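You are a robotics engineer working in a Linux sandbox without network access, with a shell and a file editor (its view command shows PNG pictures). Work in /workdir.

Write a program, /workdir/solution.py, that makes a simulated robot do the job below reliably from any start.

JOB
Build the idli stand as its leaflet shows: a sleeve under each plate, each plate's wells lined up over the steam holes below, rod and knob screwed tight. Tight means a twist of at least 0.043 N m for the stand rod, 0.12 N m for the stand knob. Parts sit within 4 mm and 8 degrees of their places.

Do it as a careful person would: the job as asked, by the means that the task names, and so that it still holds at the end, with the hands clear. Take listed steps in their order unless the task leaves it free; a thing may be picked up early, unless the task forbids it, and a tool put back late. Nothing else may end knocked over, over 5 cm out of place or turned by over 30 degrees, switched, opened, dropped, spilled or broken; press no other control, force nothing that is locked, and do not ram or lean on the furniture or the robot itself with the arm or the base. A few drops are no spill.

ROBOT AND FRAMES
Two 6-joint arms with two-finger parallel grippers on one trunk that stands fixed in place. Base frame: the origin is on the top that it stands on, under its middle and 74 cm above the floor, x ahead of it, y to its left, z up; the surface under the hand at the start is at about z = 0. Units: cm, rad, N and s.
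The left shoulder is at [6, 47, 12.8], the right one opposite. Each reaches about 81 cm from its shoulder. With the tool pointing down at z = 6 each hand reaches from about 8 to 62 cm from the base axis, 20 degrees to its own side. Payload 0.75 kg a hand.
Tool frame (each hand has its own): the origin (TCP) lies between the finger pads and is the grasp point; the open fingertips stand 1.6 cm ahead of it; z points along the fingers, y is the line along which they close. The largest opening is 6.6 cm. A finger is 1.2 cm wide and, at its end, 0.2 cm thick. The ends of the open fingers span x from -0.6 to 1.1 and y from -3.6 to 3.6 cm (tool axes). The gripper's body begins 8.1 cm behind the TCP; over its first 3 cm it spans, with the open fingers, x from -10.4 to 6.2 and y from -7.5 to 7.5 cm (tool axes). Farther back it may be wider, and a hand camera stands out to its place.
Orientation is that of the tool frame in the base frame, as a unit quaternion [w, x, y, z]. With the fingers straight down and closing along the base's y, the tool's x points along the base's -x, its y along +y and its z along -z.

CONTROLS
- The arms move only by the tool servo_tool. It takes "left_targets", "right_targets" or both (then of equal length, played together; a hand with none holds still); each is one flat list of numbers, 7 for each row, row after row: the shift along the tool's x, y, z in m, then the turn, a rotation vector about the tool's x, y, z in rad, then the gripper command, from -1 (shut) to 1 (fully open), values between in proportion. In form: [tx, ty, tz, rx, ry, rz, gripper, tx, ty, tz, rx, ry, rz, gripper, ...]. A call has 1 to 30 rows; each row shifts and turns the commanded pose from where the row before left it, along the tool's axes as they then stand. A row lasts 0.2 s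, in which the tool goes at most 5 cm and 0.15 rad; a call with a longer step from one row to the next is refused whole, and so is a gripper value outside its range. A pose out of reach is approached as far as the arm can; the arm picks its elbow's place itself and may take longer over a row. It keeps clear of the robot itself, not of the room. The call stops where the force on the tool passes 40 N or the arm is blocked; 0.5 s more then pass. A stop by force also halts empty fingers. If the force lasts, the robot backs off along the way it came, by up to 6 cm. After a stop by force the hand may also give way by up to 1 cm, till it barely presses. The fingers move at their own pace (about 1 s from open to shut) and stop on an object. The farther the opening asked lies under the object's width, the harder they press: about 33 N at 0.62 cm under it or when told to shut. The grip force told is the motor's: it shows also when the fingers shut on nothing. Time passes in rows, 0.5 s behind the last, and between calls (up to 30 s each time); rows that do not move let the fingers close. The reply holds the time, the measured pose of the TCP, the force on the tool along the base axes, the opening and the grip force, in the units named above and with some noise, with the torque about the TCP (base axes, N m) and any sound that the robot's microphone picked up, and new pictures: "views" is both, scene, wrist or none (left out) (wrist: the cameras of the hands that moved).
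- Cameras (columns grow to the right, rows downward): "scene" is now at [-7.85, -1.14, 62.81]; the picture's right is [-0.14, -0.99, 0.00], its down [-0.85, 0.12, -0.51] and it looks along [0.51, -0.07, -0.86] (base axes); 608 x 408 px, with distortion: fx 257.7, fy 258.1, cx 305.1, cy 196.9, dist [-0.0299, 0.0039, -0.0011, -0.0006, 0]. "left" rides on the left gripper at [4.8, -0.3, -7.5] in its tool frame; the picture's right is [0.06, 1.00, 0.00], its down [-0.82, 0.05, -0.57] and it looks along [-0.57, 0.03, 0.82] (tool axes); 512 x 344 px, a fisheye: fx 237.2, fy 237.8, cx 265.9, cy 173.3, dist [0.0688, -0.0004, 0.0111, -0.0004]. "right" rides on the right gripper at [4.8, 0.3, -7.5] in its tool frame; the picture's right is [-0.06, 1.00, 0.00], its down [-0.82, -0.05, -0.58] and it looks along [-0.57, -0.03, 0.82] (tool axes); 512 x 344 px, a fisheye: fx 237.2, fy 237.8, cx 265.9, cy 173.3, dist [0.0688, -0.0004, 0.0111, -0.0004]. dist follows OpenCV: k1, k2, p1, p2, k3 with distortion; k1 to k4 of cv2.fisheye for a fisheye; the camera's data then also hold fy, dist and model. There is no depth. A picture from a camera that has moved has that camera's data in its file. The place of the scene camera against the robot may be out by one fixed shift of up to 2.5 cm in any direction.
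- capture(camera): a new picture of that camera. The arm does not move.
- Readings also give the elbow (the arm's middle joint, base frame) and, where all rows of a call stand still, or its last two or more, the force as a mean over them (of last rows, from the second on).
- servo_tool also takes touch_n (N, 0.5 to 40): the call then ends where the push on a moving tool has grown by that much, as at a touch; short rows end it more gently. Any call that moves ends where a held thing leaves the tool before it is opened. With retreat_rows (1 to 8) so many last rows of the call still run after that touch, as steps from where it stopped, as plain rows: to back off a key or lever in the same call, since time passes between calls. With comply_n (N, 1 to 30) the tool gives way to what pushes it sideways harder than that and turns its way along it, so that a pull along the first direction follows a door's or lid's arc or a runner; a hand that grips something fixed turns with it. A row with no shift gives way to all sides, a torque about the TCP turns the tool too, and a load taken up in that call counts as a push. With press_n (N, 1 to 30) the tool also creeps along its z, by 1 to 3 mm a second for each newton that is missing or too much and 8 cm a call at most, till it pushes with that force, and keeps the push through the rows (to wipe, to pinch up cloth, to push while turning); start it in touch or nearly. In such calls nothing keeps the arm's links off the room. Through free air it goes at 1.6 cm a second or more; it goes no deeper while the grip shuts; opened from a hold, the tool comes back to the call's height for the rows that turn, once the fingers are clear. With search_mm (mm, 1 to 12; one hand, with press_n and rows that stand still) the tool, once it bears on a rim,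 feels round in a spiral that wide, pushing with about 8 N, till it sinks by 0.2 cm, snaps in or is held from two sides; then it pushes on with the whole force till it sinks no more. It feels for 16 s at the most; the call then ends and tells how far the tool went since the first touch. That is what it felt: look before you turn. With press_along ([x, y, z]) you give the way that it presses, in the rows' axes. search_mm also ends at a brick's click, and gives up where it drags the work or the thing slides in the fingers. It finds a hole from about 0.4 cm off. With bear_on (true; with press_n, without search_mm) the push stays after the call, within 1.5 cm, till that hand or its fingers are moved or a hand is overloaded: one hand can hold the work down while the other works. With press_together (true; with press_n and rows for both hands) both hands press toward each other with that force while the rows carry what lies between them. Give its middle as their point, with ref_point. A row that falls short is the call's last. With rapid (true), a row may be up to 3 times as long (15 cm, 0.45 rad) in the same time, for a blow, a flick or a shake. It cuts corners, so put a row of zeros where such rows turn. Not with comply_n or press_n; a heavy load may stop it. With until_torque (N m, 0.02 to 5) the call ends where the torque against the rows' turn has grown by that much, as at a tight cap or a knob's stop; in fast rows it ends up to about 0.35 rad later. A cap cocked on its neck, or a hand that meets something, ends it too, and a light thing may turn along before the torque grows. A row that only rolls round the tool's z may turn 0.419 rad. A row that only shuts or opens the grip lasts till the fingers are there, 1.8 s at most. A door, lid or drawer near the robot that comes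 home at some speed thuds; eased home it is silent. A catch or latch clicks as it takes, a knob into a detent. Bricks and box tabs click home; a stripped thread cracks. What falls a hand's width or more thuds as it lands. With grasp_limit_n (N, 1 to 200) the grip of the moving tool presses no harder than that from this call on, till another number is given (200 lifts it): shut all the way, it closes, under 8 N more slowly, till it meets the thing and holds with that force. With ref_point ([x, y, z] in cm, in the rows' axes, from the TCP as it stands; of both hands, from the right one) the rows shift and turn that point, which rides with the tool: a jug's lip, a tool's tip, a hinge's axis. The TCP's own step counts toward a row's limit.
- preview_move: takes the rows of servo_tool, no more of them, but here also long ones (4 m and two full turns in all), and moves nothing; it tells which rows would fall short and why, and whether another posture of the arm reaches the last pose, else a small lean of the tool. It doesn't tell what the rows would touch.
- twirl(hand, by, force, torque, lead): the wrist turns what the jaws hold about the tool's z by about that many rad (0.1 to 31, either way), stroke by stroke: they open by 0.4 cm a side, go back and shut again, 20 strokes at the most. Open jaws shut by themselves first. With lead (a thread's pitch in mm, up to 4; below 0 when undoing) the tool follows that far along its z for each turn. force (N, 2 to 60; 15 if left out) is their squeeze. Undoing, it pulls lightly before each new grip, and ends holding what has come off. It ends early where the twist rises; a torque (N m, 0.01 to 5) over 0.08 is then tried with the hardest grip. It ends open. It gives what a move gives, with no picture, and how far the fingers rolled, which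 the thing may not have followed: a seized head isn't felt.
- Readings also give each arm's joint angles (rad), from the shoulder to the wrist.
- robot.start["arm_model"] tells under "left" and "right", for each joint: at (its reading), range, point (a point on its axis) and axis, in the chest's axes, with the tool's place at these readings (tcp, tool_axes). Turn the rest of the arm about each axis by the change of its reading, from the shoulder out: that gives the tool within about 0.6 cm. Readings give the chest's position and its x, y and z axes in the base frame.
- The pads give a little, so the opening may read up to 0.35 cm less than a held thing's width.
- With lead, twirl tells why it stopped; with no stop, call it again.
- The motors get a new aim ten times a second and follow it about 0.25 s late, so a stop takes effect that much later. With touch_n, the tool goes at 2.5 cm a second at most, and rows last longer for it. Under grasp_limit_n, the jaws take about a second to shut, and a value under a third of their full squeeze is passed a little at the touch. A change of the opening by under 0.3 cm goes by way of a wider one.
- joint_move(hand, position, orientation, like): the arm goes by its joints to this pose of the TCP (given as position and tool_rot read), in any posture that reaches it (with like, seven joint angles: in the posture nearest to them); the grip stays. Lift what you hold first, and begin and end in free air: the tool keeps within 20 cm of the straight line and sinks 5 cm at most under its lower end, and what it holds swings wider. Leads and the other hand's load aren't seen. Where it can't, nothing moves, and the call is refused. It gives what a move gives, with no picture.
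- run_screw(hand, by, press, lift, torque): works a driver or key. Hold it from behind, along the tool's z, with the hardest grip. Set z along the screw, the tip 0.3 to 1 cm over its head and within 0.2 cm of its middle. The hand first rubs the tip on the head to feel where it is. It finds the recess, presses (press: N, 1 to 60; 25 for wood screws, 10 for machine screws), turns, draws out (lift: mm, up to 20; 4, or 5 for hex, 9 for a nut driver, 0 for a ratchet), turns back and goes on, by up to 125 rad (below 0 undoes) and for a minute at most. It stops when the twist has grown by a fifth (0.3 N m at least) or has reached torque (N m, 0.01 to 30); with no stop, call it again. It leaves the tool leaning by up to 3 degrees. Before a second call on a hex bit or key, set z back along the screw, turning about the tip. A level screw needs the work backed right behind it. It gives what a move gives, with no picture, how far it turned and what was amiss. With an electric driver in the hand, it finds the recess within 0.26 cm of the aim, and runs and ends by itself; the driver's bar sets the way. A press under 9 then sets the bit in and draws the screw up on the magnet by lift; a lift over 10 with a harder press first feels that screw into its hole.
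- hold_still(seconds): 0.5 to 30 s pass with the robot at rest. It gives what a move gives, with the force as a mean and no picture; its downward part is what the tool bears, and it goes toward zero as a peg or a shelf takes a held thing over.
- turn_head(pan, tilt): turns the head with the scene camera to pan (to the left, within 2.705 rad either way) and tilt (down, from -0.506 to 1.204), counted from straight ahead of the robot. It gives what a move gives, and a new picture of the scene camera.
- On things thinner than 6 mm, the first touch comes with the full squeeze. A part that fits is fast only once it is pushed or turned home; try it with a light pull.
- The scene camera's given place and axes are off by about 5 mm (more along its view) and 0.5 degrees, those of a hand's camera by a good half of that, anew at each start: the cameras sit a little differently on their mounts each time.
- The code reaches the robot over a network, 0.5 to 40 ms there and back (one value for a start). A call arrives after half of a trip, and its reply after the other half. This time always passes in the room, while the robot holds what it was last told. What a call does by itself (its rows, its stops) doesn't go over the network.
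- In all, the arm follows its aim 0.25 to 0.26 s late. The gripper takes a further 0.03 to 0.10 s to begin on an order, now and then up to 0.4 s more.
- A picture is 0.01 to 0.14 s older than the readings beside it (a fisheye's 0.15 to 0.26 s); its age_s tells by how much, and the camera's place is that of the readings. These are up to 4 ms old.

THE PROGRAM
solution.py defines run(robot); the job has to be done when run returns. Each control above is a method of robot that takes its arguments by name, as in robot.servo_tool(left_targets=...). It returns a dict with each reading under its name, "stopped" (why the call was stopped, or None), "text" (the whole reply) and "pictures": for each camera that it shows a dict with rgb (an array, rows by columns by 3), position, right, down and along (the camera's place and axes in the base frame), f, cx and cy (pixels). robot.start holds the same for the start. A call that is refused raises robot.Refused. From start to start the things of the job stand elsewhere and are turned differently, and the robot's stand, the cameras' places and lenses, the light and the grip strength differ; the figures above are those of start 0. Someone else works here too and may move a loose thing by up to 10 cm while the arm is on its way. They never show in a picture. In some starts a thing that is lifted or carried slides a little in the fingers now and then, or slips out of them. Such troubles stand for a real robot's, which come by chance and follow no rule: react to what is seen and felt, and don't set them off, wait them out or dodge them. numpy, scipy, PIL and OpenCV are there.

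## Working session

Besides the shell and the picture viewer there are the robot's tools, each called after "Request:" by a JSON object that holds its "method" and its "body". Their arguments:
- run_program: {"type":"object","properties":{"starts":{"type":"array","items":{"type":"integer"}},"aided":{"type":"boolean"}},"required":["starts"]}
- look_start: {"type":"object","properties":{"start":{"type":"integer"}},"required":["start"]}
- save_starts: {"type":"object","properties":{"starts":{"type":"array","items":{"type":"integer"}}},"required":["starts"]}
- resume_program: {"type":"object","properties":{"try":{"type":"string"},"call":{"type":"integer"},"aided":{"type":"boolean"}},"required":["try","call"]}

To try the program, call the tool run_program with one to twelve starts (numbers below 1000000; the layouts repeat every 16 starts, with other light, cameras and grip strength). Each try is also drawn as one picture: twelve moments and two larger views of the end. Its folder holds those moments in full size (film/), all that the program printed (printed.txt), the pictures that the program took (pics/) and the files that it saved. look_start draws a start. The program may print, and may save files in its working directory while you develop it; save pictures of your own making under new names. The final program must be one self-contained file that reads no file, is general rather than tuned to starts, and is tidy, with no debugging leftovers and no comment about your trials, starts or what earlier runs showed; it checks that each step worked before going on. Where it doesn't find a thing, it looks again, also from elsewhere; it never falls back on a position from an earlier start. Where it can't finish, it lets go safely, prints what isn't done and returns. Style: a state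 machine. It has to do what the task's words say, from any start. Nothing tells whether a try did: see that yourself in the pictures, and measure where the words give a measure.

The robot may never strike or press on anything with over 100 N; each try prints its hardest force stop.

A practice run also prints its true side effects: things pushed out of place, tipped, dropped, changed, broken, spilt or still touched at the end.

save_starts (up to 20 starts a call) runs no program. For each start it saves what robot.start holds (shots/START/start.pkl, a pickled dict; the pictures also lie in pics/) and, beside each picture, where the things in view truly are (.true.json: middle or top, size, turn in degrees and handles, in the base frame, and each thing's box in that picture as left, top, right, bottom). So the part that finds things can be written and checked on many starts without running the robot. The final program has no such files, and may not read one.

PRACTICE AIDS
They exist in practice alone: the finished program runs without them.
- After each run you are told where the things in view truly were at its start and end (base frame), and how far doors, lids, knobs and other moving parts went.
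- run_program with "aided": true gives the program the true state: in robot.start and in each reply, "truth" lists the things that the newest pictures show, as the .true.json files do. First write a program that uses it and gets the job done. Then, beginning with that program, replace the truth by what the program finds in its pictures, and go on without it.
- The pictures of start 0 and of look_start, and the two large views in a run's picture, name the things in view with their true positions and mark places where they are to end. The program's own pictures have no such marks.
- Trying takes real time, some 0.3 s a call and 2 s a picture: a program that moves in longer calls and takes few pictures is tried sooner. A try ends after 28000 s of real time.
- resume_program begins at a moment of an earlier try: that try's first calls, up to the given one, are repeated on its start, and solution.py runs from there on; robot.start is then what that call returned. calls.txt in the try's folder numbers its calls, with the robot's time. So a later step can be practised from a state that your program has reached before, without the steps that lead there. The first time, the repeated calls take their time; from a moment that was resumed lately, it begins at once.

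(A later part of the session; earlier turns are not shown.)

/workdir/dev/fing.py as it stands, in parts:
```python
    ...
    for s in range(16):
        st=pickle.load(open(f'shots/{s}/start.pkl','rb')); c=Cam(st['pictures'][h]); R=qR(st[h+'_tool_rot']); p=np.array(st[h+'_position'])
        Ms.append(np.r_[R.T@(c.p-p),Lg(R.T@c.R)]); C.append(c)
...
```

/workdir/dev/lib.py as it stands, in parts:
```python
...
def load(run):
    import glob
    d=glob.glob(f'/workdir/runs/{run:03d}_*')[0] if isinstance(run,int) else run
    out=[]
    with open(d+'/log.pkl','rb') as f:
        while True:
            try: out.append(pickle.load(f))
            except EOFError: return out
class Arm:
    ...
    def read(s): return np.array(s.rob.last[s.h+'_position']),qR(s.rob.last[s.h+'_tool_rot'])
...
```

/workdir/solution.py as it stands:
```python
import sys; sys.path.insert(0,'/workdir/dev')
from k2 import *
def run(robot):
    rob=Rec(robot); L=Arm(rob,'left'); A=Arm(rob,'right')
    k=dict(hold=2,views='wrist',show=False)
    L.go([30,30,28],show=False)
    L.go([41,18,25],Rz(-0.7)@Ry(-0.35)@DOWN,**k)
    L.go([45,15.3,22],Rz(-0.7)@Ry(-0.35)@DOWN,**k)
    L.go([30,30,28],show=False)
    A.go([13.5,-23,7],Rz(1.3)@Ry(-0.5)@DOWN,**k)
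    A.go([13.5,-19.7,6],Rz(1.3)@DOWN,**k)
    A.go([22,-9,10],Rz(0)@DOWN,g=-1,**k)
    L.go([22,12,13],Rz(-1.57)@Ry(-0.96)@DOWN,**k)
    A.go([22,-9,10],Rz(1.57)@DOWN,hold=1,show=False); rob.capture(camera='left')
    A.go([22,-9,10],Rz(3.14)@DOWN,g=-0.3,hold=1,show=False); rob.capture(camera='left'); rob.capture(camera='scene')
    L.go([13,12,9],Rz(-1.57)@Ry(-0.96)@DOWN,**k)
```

View /workdir/pics/a.png

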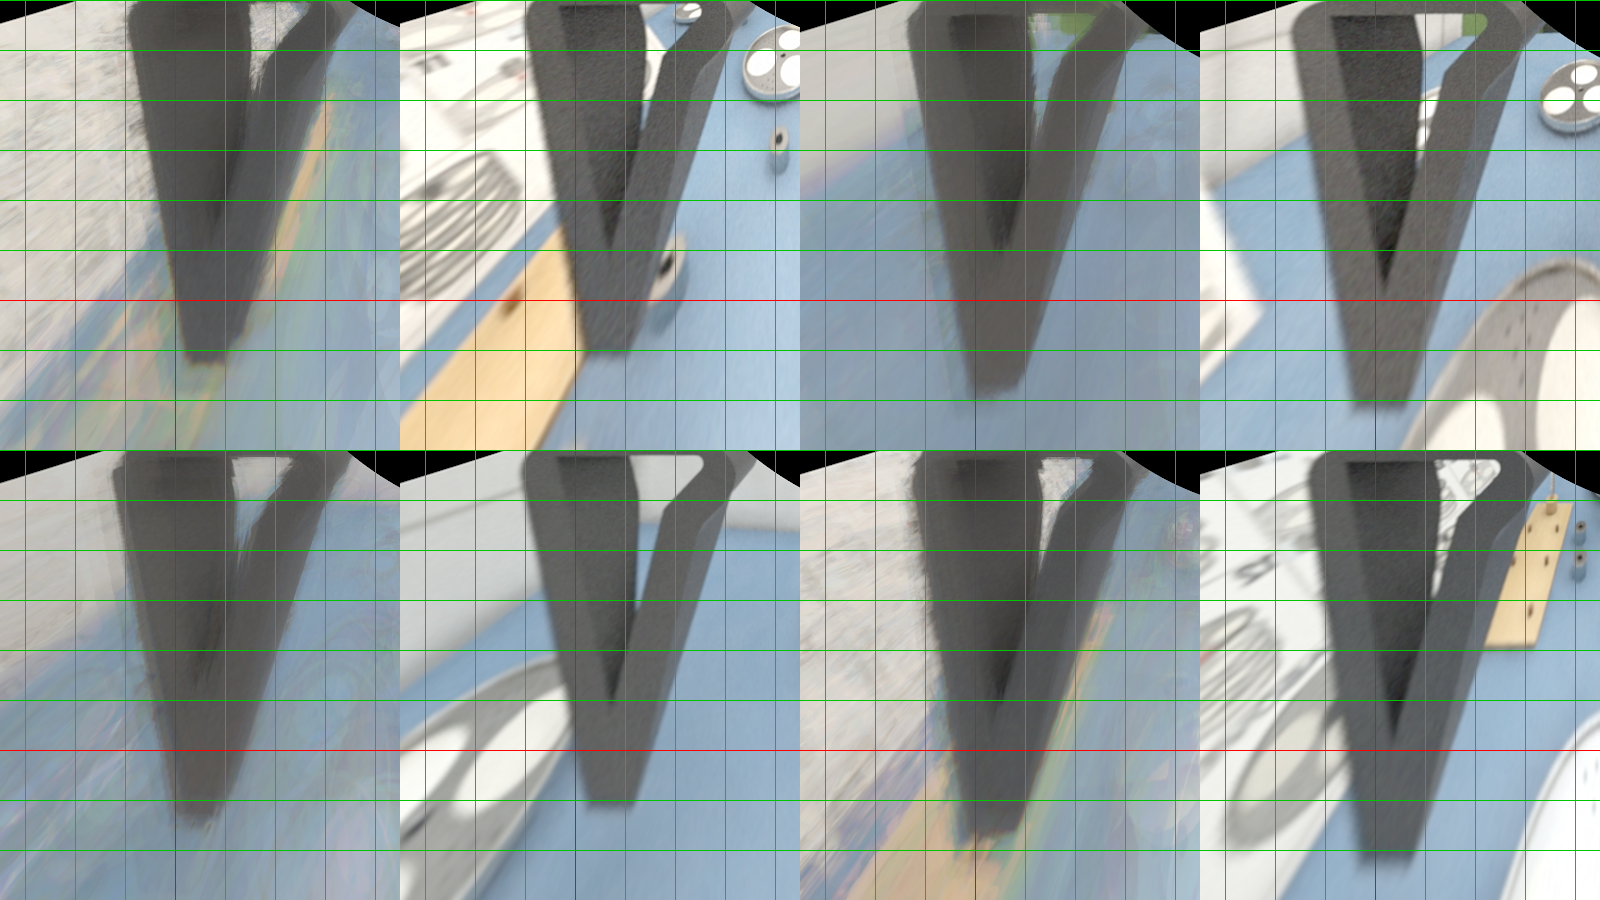

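```bash
mkdir -p /workdir/src; cd /workdir
cat > src/10_geometry.py <<'EOF'
"""Builds the idli stand: foot, rod, six times a sleeve and a plate, then the knob.

The readings of the arms are off by several degrees, so the program first fits a model of both
arms and all cameras to its pictures of the plates.  A state machine then takes the parts one by
one: it looks, grips, measures the part in the fingers against its place, fits it and checks it.
Lengths are in cm and angles in rad; a pose is a 4 x 4 matrix.
"""
import itertools
from dataclasses import dataclass, field

import cv2
import numpy as np
from scipy.ndimage import map_coordinates
from scipy.optimize import least_squares
from scipy.spatial.transform import Rotation

# ---------------------------------------------------------------------------------- geometry

X, Y, Z = np.eye(3)
DEG = np.pi / 180
norm = np.linalg.norm


def turn(vector):
    return Rotation.from_rotvec(vector).as_matrix()


def turn_of(matrix):
    return Rotation.from_matrix(matrix).as_rotvec()


def about(axis, angle):
    """Rotation matrices about the axis numbered 0, 1 or 2."""
    angle = np.asarray(angle, float)
    i, j = (axis + 1) % 3, (axis + 2) % 3
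    out = np.zeros(angle.shape + (3, 3))
    out[..., axis, axis] = 1
    out[..., i, i] = out[..., j, j] = np.cos(angle)
    out[..., j, i] = np.sin(angle)
    out[..., i, j] = -out[..., j, i]
    return out


def pose(place=(0, 0, 0), axes=np.eye(3)):
    place, axes = np.asarray(place, float), np.asarray(axes, float)
    out = np.zeros(np.broadcast_shapes(place.shape[:-1], axes.shape[:-2]) + (4, 4))
    out[..., :3, :3], out[..., :3, 3], out[..., 3, 3] = axes, place, 1
    return out


def standing(x, y, z=0.0, yaw=0.0):
    return pose((x, y, z), about(2, yaw))


def inverse(frame):
    axes = np.swapaxes(frame[..., :3, :3], -1, -2)
    return pose(-(axes @ frame[..., :3, 3:])[..., 0], axes)


def carry(frame, points):
    return np.asarray(points, float) @ frame[:3, :3].T + frame[:3, 3]


def shifted(frame, by):
    return pose(by) @ frame


def raised(frame, by):
    return shifted(frame, by * Z)


def nudge(step):
    """The pose that belongs to six numbers: a rotation vector and a shift."""
    step = np.asarray(step, float)
    return pose(step[..., 3:6], turn(step[..., :3]))


def nudge_of(frame):
    return np.concatenate([turn_of(frame[..., :3, :3]), frame[..., :3, 3]], -1)


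def unit(vectors):
    return vectors / (norm(vectors, axis=-1, keepdims=True) + 1e-12)


def wrap(angle, period=2 * np.pi):
    return (angle + period / 2) % period - period / 2


def heading(vector):
    return np.arctan2(vector[1], vector[0])


def level(angle):
    return np.array([np.cos(angle), np.sin(angle), 0.0])


def angle_between(a, b):
    return np.arctan2(norm(np.cross(a, b)), np.dot(a, b))


def swing(start, end):
    """The shortest rotation that takes one direction to another."""
    return turn(unit(np.cross(start, end)) * angle_between(start, end))


def apart(a, b):
    """Distance on the table."""
    return float(np.hypot(a[0] - b[0], a[1] - b[1]))


EOF
cat > src/20_camera.py <<'EOF'
# ---------------------------------------------------------------------------------- pictures

class View:
    """A picture with its lens and the pose of its camera."""

    def __init__(self, picture):
        self.rgb = np.asarray(picture["rgb"], np.float32)
        self.smooth = cv2.GaussianBlur(self.rgb, (0, 0), 0.7)
        self.focal = np.array([picture["f"], picture.get("fy", picture["f"])])
        self.middle = np.array([picture["cx"], picture["cy"]])
        self.lens = np.array(picture.get("dist", np.zeros(5)), float)
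        self.fisheye = picture.get("model") == "fisheye"
        axes = np.array([picture["right"], picture["down"], picture["along"]], float).T
        self.told = self.pose = pose(picture["position"], turn(turn_of(axes)))
        self.free = np.zeros(self.rgb.shape[:2], np.uint8)
        self.free[2:-2, 2:-2] = 1
        self.arm = self.joints = None

    @property
    def eye(self):
        return self.pose[:3, 3]

    def pixels(self, points):
        """Where points given in the camera's frame show."""
        k = self.lens
        if self.fisheye:
            off = np.hypot(points[..., 0], points[..., 1]) + 1e-9
            angle = np.minimum(np.arctan2(off, points[..., 2]), 1.7)
            bent = angle * np.polyval([k[3], k[2], k[1], k[0], 1], angle * angle)
            return points[..., :2] * (bent / off)[..., None] * self.focal + self.middle
        x, y = (np.clip(points[..., i] / np.maximum(points[..., 2], 1e-3), -3, 3) for i in (0, 1))
        r2 = x * x + y * y
        radial = np.polyval([k[4], k[1], k[0], 1], r2)
        flat = np.stack([x * radial + 2 * k[2] * x * y + k[3] * (r2 + 2 * x * x),
                         y * radial + 2 * k[3] * x * y + k[2] * (r2 + 2 * y * y)], -1)
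        return flat * self.focal + self.middle

    def project(self, points):
        return self.pixels(carry(inverse(self.pose), points))

    def shows(self, pixels):
        """Which pixels lie in the picture and are not covered."""
        height, width = self.free.shape
        column = np.clip(np.rint(pixels[..., 0]), 0, width - 1).astype(int)
        row = np.clip(np.rint(pixels[..., 1]), 0, height - 1).astype(int)
        return self.free[row, column] > 0

    def cover(self, points, margin=3):
        """Marks what lies behind a convex body, given by points in the camera's frame."""
        hull = cv2.convexHull(np.rint(self.pixels(points)).astype(np.int32))
        cv2.fillConvexPoly(self.free, hull, 0)
        cv2.polylines(self.free, [hull], True, 0, 2 * margin)

    def colours(self, pixels):
        where = [pixels[..., 1], pixels[..., 0]]
        return np.stack([map_coordinates(self.smooth[..., c], where, order=1, mode="nearest")
                         for c in range(3)], -1)

    def plan(self, xs, ys, frame):
        """The plane z = 0 of a frame as seen from above, and which of its points show."""
        grid = np.stack(np.broadcast_arrays(xs[:, None], ys[None, :], 0.0), -1)
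        pixels = self.project(carry(frame, grid)).astype(np.float32)
        picture = cv2.remap(self.smooth, pixels[..., 0], pixels[..., 1], cv2.INTER_LINEAR)
        return picture, self.shows(pixels)


# An outline is an array with a row for each point of an edge: its place (3), the way along the
# edge (3), the way out of the shape (3), and whether the inside is brighter, darker or either.
BRIGHT, DARK, EITHER = 1, -1, 0


def edge(points, along, outward, shade):
    points = np.asarray(points, float)
    return np.hstack([points, np.broadcast_to(along, points.shape),
                      np.broadcast_to(outward, points.shape), np.full((len(points), 1), shade)])


def circle(middle, radius, count, shade, start=0.0, span=2 * np.pi):
    angle = start + (np.arange(count) + 0.5) * span / count
    outward = np.stack([np.cos(angle), np.sin(angle), 0 * angle], 1)
    return edge(np.asarray(middle) + radius * outward, np.cross(Z, outward), outward, shade)


def line(start, end, outward, count, shade):
    return edge(np.linspace(start, end, count), unit(np.subtract(end, start)), outward, shade)


def limbs(eye, radius, low, high, count, shade):
    """The two sides of a cylinder about z, as seen from the eye."""
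    spread = np.arccos(min(radius / max(np.hypot(eye[0], eye[1]), 1e-6), 0.9))
    sides = [level(heading(eye) + sign * spread) for sign in (-1, 1)]
    return np.vstack([line(radius * s + low * Z, radius * s + high * Z, s, count, shade)
                      for s in sides])


def near_arc(eye, height, radius, count, shade, span=2.4):
    return circle(height * Z, radius, count, shade, heading(eye) - span / 2, span)


def far_arc(eye, height, radius, count, shade, span=2.4):
    return near_arc(-eye, height, radius, count, shade, span)


def trace(view, outline, frames):
    """The pixels of an outline, and their outward normals, for poses in the camera's frame."""
    axes = np.swapaxes(frames[..., :3, :3], -1, -2)
    points = outline[:, :3] @ axes + frames[..., None, :3, 3]
    pixels = view.pixels(points)
    along = view.pixels(points + 0.01 * outline[:, 3:6] @ axes) - pixels
    outward = view.pixels(points + 0.01 * outline[:, 6:9] @ axes) - pixels
    normals = unit(np.stack([along[..., 1], -along[..., 0]], -1))
    return pixels, normals * np.sign((normals * outward).sum(-1, keepdims=True))


def contrast(inside, outside, shade):
    """How strong an edge of the expected kind lies between two colours."""
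    step = (inside - outside) / (0.5 * (inside + outside).mean(-1, keepdims=True) + 40)
    return np.where(shade == EITHER, norm(step, axis=-1) / np.sqrt(3),
                    shade * (step @ [0.5, 0.4, 0.1]))


def scores(view, outline, frames, width=1.2):
    """For each of many poses in the base frame, how well the outline lies on edges (0 to 1)."""
    pixels, normals = trace(view, outline, inverse(view.pose) @ frames)
    strength = contrast(view.colours(pixels - width * normals),
                        view.colours(pixels + width * normals), outline[:, 9])
    shown = view.shows(pixels)
    total = (np.tanh(strength / 0.2) * shown).sum(-1)
    return total / np.maximum(shown.sum(-1), 0.6 * len(outline))


def find_edges(view, outline, frame, reach):
    """Looks across each point of the outline for the edge, up to so many pixels away."""
    pixels, normals = trace(view, outline, frame)
    steps = np.arange(-reach - 1.25, reach + 1.26, 0.25)
    colours = view.colours(pixels[:, None] + steps[:, None] * normals[:, None])
    strength = contrast(colours[:, :-6], colours[:, 6:], outline[:, 9:])
    steps, rows = steps[3:-3], np.arange(len(outline))
    peak = (strength[:, 1:-1] > strength[:, :-2]) & (strength[:, 1:-1] >= strength[:, 2:])
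    liking = np.sqrt(np.maximum(strength[:, 1:-1], 0)) * np.exp(-0.5 * (steps[1:-1] / reach) ** 2)
    best = (liking * peak).argmax(1) + 1
    before, top, after = (strength[rows, best + i] for i in (-1, 0, 1))
    offset = steps[best] + 0.125 * np.clip((before - after) / (before - 2 * top + after - 1e-9), -1, 1)
    found = pixels + offset[:, None] * normals
    weight = np.clip((top - 0.025) / 0.08, 0, 1) * peak[rows, best - 1] * view.shows(found)
    return found, normals, weight, view.shows(pixels)


@dataclass
class Match:
    """A shape fitted to a picture."""
    view: View
    local: np.ndarray        # its pose in the camera's frame
    weight: np.ndarray       # information on a nudge of that pose
    shown: float             # share of the outline that is in sight
    quality: float           # share of that which lies on an edge

    @property
    def pose(self):
        return self.view.pose @ self.local


def match(view, shape, guess, slack, reaches=(5, 3, 2, 1.5)):
    """Fits shape(eye), an outline, to the picture; slack tells how far each of its six
    coordinates may be from the guess."""
    first = frame = inverse(view.pose) @ guess
    prior = np.diag(np.r_[np.asarray(slack, float), 0.2] ** -2.0)
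    swell = 0.0
    for reach in reaches:
        outline = shape(inverse(frame)[:3, 3])
        found, normals, strength, shown = find_edges(view, outline, frame, reach)
        for scale in (max(reach / 2, 0.6), max(reach / 3, 0.5), max(reach / 4, 0.4)):
            points = carry(frame, outline[:, :3])
            pixels = view.pixels(points)
            miss = ((pixels - found) * normals).sum(1) + swell
            slope = np.stack([((view.pixels(points + 1e-4 * axis) - pixels) * normals).sum(1) / 1e-4
                              for axis in frame[:3, :3].T], 1)
            slope = np.hstack([np.cross(outline[:, :3], slope), slope, np.ones((len(miss), 1))])
            weight = strength / (1 + (miss / scale) ** 2) ** 2 / (2 * scale) ** 2
            information = slope.T @ (slope * weight[:, None])
            drift = np.r_[nudge_of(inverse(first) @ frame), swell]
            step = -np.linalg.solve(information + prior, slope.T @ (weight * miss) + prior @ drift)
            frame, swell = frame @ nudge(step), swell + step[6]
    tied = information[:6, 6]
    information = information[:6, :6] - np.outer(tied, tied) / (information[6, 6] + prior[6, 6])
    quality = float((strength * (abs(miss) < 0.8)).sum() / max(shown.sum(), 1))
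    return Match(view, frame, information, float(shown.mean()), quality)


EOF
cat > dev/build.py <<'EOF'
import glob,sys
src=''.join(open(f).read() for f in sorted(glob.glob('/workdir/src/*.py')))
open('/workdir/dev/core.py','w').write(src.rstrip()+'\n')
if len(sys.argv)>1: open('/workdir/solution.py','w').write(src.rstrip()+'\n')
EOF
python3 dev/build.py
cat > dev/fing2.py <<'EOF'
import sys,pickle; sys.path.insert(0,'/workdir/dev')
from core import *
np.set_printoptions(precision=3,suppress=True,linewidth=170)
MOUNT={'left':nudge([-0.490,-0.461,1.459,4.74,-.31,-7.45]),'right':nudge([-0.468,-0.498,1.575,4.74,.30,-7.45])}
def fingers(w,g):
    xb,xf,y0,sb,sf,yb,yf,xo=g; out=[]
    for s in (-1,1):
        y=w/2+y0
        out+=[line((xb+.2*sb,s*(y+.2*yb),1.4),(xb+5*sb,s*(y+5*yb),-3.4),-X,20,DARK),line((xb+.15,s*y,1.6),(xf-.15,s*y,1.6),Z,8,DARK),line((xo+.3*sf,s*(y+.1+.3*yf),1.3),(xo+3.2*sf,s*(y+.1+3.2*yf),-1.6),X,14,DARK)]
    return np.vstack(out)
g=np.array([0,1.,0.0,-.17,.3,.065,.3,1.0]); V=[]
for h in MOUNT:
    for s in range(16):
        st=pickle.load(open(f'shots/{s}/start.pkl','rb')); v=View(st['pictures'][h]); v.pose=MOUNT[h]; V.append([v,h,np.eye(4)])
for it in range(4):
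    D=[]
    for e in V:
        v=e[0]; o=fingers(6.59,g)
        if it==0:
            G=pose(np.array(list(itertools.product(np.arange(-.8,.81,.15),repeat=3)))); e[2]=G[scores(v,o,G,2).argmax()]
        m=match(v,lambda eye:o,e[2],[.005]*3+[.5]*3,(8,5,3,2) if it<2 else (3,2,1.5)); e[2]=m.pose; e[3:]=[m.quality]
        D.append(find_edges(v,o,m.local,4 if it<2 else 2))
    def f(x):
        gg=g.copy(); gg[[0,2,3,4,5,7]]=x[:6]; o=fingers(6.59,gg); r=[]
        for k,(e,(fd,n,w,_)) in enumerate(zip(V,D)):
            y=x[6+6*k:12+6*k]; r+=[((e[0].project(carry(nudge(y),o[:,:3]))-fd)*n).sum(1)*w,y/([.005]*3+[.3]*3)*.3]
        return np.concatenate(r)
    s=least_squares(f,np.r_[g[[0,2,3,4,5,7]],np.ravel([nudge_of(e[2]) for e in V])],loss='soft_l1',f_scale=.4,max_nfev=8); g[[0,2,3,4,5,7]]=s.x[:6]; g[1]=g[0]+.95
    M=s.x[6:].reshape(-1,6)
    for e,m in zip(V,M): e[2]=nudge(m)
    print(g,'mean',M[:16].mean(0),M[16:].mean(0),'sd',M.std(0),'q',np.sort([e[3] for e in V])[[0,3,16]])
for s_ in (2,5,9,12):
    for k,h in enumerate(MOUNT): print(s_,h,nudge_of(inverse(MOUNT[h])@inverse(V[16*k+s_][2])@MOUNT[h])[3:])
EOF
OMP_NUM_THREADS=1 python3 dev/fing2.py
```

```text
[ 0.071  1.021  0.009 -0.204  0.244  0.032  0.3    1.122] mean [ 0.     0.01  -0.    -0.163 -0.097  0.024] [ 0.001  0.008 -0.001 -0.246 -0.035 -0.   ] sd [0.002 0.004 0.003 0.212 0.149 0.273] q [0.33  0.38  0.407]
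[-0.033  0.917 -0.012 -0.296  0.236  0.066  0.3    0.953] mean [ 0.001  0.     0.001  0.031 -0.095 -0.014] [ 0.001 -0.    -0.001 -0.052 -0.035 -0.042] sd [0.004 0.003 0.003 0.214 0.145 0.268] q [0.867 0.905 0.97 ]
[-0.04   0.91  -0.01  -0.303  0.236  0.069  0.3    0.946] mean [ 0.002  0.001  0.001  0.035 -0.094 -0.008] [ 0.001 -0.001 -0.001 -0.047 -0.035 -0.037] sd [0.004 0.003 0.003 0.214 0.145 0.268] q [0.958 0.964 0.988]
[-0.04   0.91  -0.01  -0.304  0.236  0.07   0.3    0.946] mean [ 0.002  0.001  0.001  0.035 -0.094 -0.008] [ 0.001 -0.001 -0.001 -0.047 -0.035 -0.037] sd [0.004 0.003 0.003 0.214 0.145 0.268] q [0.958 0.974 0.988]
2 left [0.042 0.123 0.351]
2 right [-0.006  0.077 -0.494]
5 left [ 0.048  0.043 -0.212]
5 right [ 0.206 -0.061  0.009]
9 left [-0.147 -0.104  0.173]
9 right [-0.039 -0.301 -0.262]
12 left [0.205 0.069 0.027]
12 right [-0.229  0.045 -0.303]
```

```bash
cd /workdir; ls; ls dev src runs; cat src/10_geometry.py src/20_camera.py
```

```text
dev
pics
runs
shots
solution.py
src
start0
dev:
__pycache__
build.py
core.py
fing.py
fing2.py
fit0.py
fit1.py
fit2.py
k2.py
kin.py
lib.py
mont.py
side.py

runs:
002_start1
003_start0
004_start0
004_start16
005_start12
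005_start2
005_start5
005_start9
006_start0

src:
10_geometry.py
20_camera.py
"""Builds the idli stand: foot, rod, six times a sleeve and a plate, then the knob.

The readings of the arms are off by several degrees, so the program first fits a model of both
arms and all cameras to its pictures of the plates.  A state machine then takes the parts one by
one: it looks, grips, measures the part in the fingers against its place, fits it and checks it.
Lengths are in cm and angles in rad; a pose is a 4 x 4 matrix.
"""
import itertools
from dataclasses import dataclass, field

import cv2
import numpy as np
from scipy.ndimage import map_coordinates
from scipy.optimize import least_squares
from scipy.spatial.transform import Rotation

# ---------------------------------------------------------------------------------- geometry

X, Y, Z = np.eye(3)
DEG = np.pi / 180
norm = np.linalg.norm


def turn(vector):
    return Rotation.from_rotvec(vector).as_matrix()


def turn_of(matrix):
    return Rotation.from_matrix(matrix).as_rotvec()


def about(axis, angle):
    """Rotation matrices about the axis numbered 0, 1 or 2."""
    angle = np.asarray(angle, float)
    i, j = (axis + 1) % 3, (axis + 2) % 3
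    out = np.zeros(angle.shape + (3, 3))
    out[..., axis, axis] = 1
    out[..., i, i] = out[..., j, j] = np.cos(angle)
    out[..., j, i] = np.sin(angle)
    out[..., i, j] = -out[..., j, i]
    return out


def pose(place=(0, 0, 0), axes=np.eye(3)):
    place, axes = np.asarray(place, float), np.asarray(axes, float)
    out = np.zeros(np.broadcast_shapes(place.shape[:-1], axes.shape[:-2]) + (4, 4))
    out[..., :3, :3], out[..., :3, 3], out[..., 3, 3] = axes, place, 1
    return out


def standing(x, y, z=0.0, yaw=0.0):
    return pose((x, y, z), about(2, yaw))


def inverse(frame):
    axes = np.swapaxes(frame[..., :3, :3], -1, -2)
    return pose(-(axes @ frame[..., :3, 3:])[..., 0], axes)


def carry(frame, points):
    return np.asarray(points, float) @ frame[:3, :3].T + frame[:3, 3]


def shifted(frame, by):
    return pose(by) @ frame


def raised(frame, by):
    return shifted(frame, by * Z)


def nudge(step):
    """The pose that belongs to six numbers: a rotation vector and a shift."""
    step = np.asarray(step, float)
    return pose(step[..., 3:6], turn(step[..., :3]))


def nudge_of(frame):
    return np.concatenate([turn_of(frame[..., :3, :3]), frame[..., :3, 3]], -1)


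def unit(vectors):
    return vectors / (norm(vectors, axis=-1, keepdims=True) + 1e-12)


def wrap(angle, period=2 * np.pi):
    return (angle + period / 2) % period - period / 2


def heading(vector):
    return np.arctan2(vector[1], vector[0])


def level(angle):
    return np.array([np.cos(angle), np.sin(angle), 0.0])


def angle_between(a, b):
    return np.arctan2(norm(np.cross(a, b)), np.dot(a, b))


def swing(start, end):
    """The shortest rotation that takes one direction to another."""
    return turn(unit(np.cross(start, end)) * angle_between(start, end))


def apart(a, b):
    """Distance on the table."""
    return float(np.hypot(a[0] - b[0], a[1] - b[1]))


# ---------------------------------------------------------------------------------- pictures

class View:
    """A picture with its lens and the pose of its camera."""

    def __init__(self, picture):
        self.rgb = np.asarray(picture["rgb"], np.float32)
        self.smooth = cv2.GaussianBlur(self.rgb, (0, 0), 0.7)
        self.focal = np.array([picture["f"], picture.get("fy", picture["f"])])
        self.middle = np.array([picture["cx"], picture["cy"]])
        self.lens = np.array(picture.get("dist", np.zeros(5)), float)
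        self.fisheye = picture.get("model") == "fisheye"
        axes = np.array([picture["right"], picture["down"], picture["along"]], float).T
        self.told = self.pose = pose(picture["position"], turn(turn_of(axes)))
        self.free = np.zeros(self.rgb.shape[:2], np.uint8)
        self.free[2:-2, 2:-2] = 1
        self.arm = self.joints = None

    @property
    def eye(self):
        return self.pose[:3, 3]

    def pixels(self, points):
        """Where points given in the camera's frame show."""
        k = self.lens
        if self.fisheye:
            off = np.hypot(points[..., 0], points[..., 1]) + 1e-9
            angle = np.minimum(np.arctan2(off, points[..., 2]), 1.7)
            bent = angle * np.polyval([k[3], k[2], k[1], k[0], 1], angle * angle)
            return points[..., :2] * (bent / off)[..., None] * self.focal + self.middle
        x, y = (np.clip(points[..., i] / np.maximum(points[..., 2], 1e-3), -3, 3) for i in (0, 1))
        r2 = x * x + y * y
        radial = np.polyval([k[4], k[1], k[0], 1], r2)
        flat = np.stack([x * radial + 2 * k[2] * x * y + k[3] * (r2 + 2 * x * x),
                         y * radial + 2 * k[3] * x * y + k[2] * (r2 + 2 * y * y)], -1)
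        return flat * self.focal + self.middle

    def project(self, points):
        return self.pixels(carry(inverse(self.pose), points))

    def shows(self, pixels):
        """Which pixels lie in the picture and are not covered."""
        height, width = self.free.shape
        column = np.clip(np.rint(pixels[..., 0]), 0, width - 1).astype(int)
        row = np.clip(np.rint(pixels[..., 1]), 0, height - 1).astype(int)
        return self.free[row, column] > 0

    def cover(self, points, margin=3):
        """Marks what lies behind a convex body, given by points in the camera's frame."""
        hull = cv2.convexHull(np.rint(self.pixels(points)).astype(np.int32))
        cv2.fillConvexPoly(self.free, hull, 0)
        cv2.polylines(self.free, [hull], True, 0, 2 * margin)

    def colours(self, pixels):
        where = [pixels[..., 1], pixels[..., 0]]
        return np.stack([map_coordinates(self.smooth[..., c], where, order=1, mode="nearest")
                         for c in range(3)], -1)

    def plan(self, xs, ys, frame):
        """The plane z = 0 of a frame as seen from above, and which of its points show."""
        grid = np.stack(np.broadcast_arrays(xs[:, None], ys[None, :], 0.0), -1)
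        pixels = self.project(carry(frame, grid)).astype(np.float32)
        picture = cv2.remap(self.smooth, pixels[..., 0], pixels[..., 1], cv2.INTER_LINEAR)
        return picture, self.shows(pixels)


# An outline is an array with a row for each point of an edge: its place (3), the way along the
# edge (3), the way out of the shape (3), and whether the inside is brighter, darker or either.
BRIGHT, DARK, EITHER = 1, -1, 0


def edge(points, along, outward, shade):
    points = np.asarray(points, float)
    return np.hstack([points, np.broadcast_to(along, points.shape),
                      np.broadcast_to(outward, points.shape), np.full((len(points), 1), shade)])


def circle(middle, radius, count, shade, start=0.0, span=2 * np.pi):
    angle = start + (np.arange(count) + 0.5) * span / count
    outward = np.stack([np.cos(angle), np.sin(angle), 0 * angle], 1)
    return edge(np.asarray(middle) + radius * outward, np.cross(Z, outward), outward, shade)


def line(start, end, outward, count, shade):
    return edge(np.linspace(start, end, count), unit(np.subtract(end, start)), outward, shade)


def limbs(eye, radius, low, high, count, shade):
    """The two sides of a cylinder about z, as seen from the eye."""
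    spread = np.arccos(min(radius / max(np.hypot(eye[0], eye[1]), 1e-6), 0.9))
    sides = [level(heading(eye) + sign * spread) for sign in (-1, 1)]
    return np.vstack([line(radius * s + low * Z, radius * s + high * Z, s, count, shade)
                      for s in sides])


def near_arc(eye, height, radius, count, shade, span=2.4):
    return circle(height * Z, radius, count, shade, heading(eye) - span / 2, span)


def far_arc(eye, height, radius, count, shade, span=2.4):
    return near_arc(-eye, height, radius, count, shade, span)


def trace(view, outline, frames):
    """The pixels of an outline, and their outward normals, for poses in the camera's frame."""
    axes = np.swapaxes(frames[..., :3, :3], -1, -2)
    points = outline[:, :3] @ axes + frames[..., None, :3, 3]
    pixels = view.pixels(points)
    along = view.pixels(points + 0.01 * outline[:, 3:6] @ axes) - pixels
    outward = view.pixels(points + 0.01 * outline[:, 6:9] @ axes) - pixels
    normals = unit(np.stack([along[..., 1], -along[..., 0]], -1))
    return pixels, normals * np.sign((normals * outward).sum(-1, keepdims=True))


def contrast(inside, outside, shade):
    """How strong an edge of the expected kind lies between two colours."""
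    step = (inside - outside) / (0.5 * (inside + outside).mean(-1, keepdims=True) + 40)
    return np.where(shade == EITHER, norm(step, axis=-1) / np.sqrt(3),
                    shade * (step @ [0.5, 0.4, 0.1]))


def scores(view, outline, frames, width=1.2):
    """For each of many poses in the base frame, how well the outline lies on edges (0 to 1)."""
    pixels, normals = trace(view, outline, inverse(view.pose) @ frames)
    strength = contrast(view.colours(pixels - width * normals),
                        view.colours(pixels + width * normals), outline[:, 9])
    shown = view.shows(pixels)
    total = (np.tanh(strength / 0.2) * shown).sum(-1)
    return total / np.maximum(shown.sum(-1), 0.6 * len(outline))


def find_edges(view, outline, frame, reach):
    """Looks across each point of the outline for the edge, up to so many pixels away."""
    pixels, normals = trace(view, outline, frame)
    steps = np.arange(-reach - 1.25, reach + 1.26, 0.25)
    colours = view.colours(pixels[:, None] + steps[:, None] * normals[:, None])
    strength = contrast(colours[:, :-6], colours[:, 6:], outline[:, 9:])
    steps, rows = steps[3:-3], np.arange(len(outline))
    peak = (strength[:, 1:-1] > strength[:, :-2]) & (strength[:, 1:-1] >= strength[:, 2:])
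    liking = np.sqrt(np.maximum(strength[:, 1:-1], 0)) * np.exp(-0.5 * (steps[1:-1] / reach) ** 2)
    best = (liking * peak).argmax(1) + 1
    before, top, after = (strength[rows, best + i] for i in (-1, 0, 1))
    offset = steps[best] + 0.125 * np.clip((before - after) / (before - 2 * top + after - 1e-9), -1, 1)
    found = pixels + offset[:, None] * normals
    weight = np.clip((top - 0.025) / 0.08, 0, 1) * peak[rows, best - 1] * view.shows(found)
    return found, normals, weight, view.shows(pixels)


@dataclass
class Match:
    """A shape fitted to a picture."""
    view: View
    local: np.ndarray        # its pose in the camera's frame
    weight: np.ndarray       # information on a nudge of that pose
    shown: float             # share of the outline that is in sight
    quality: float           # share of that which lies on an edge

    @property
    def pose(self):
        return self.view.pose @ self.local


def match(view, shape, guess, slack, reaches=(5, 3, 2, 1.5)):
    """Fits shape(eye), an outline, to the picture; slack tells how far each of its six
    coordinates may be from the guess."""
    first = frame = inverse(view.pose) @ guess
    prior = np.diag(np.r_[np.asarray(slack, float), 0.2] ** -2.0)
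    swell = 0.0
    for reach in reaches:
        outline = shape(inverse(frame)[:3, 3])
        found, normals, strength, shown = find_edges(view, outline, frame, reach)
        for scale in (max(reach / 2, 0.6), max(reach / 3, 0.5), max(reach / 4, 0.4)):
            points = carry(frame, outline[:, :3])
            pixels = view.pixels(points)
            miss = ((pixels - found) * normals).sum(1) + swell
            slope = np.stack([((view.pixels(points + 1e-4 * axis) - pixels) * normals).sum(1) / 1e-4
                              for axis in frame[:3, :3].T], 1)
            slope = np.hstack([np.cross(outline[:, :3], slope), slope, np.ones((len(miss), 1))])
            weight = strength / (1 + (miss / scale) ** 2) ** 2 / (2 * scale) ** 2
            information = slope.T @ (slope * weight[:, None])
            drift = np.r_[nudge_of(inverse(first) @ frame), swell]
            step = -np.linalg.solve(information + prior, slope.T @ (weight * miss) + prior @ drift)
            frame, swell = frame @ nudge(step), swell + step[6]
    tied = information[:6, 6]
    information = information[:6, :6] - np.outer(tied, tied) / (information[6, 6] + prior[6, 6])
    quality = float((strength * (abs(miss) < 0.8)).sum() / max(shown.sum(), 1))
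    return Match(view, frame, information, float(shown.mean()), quality)
```

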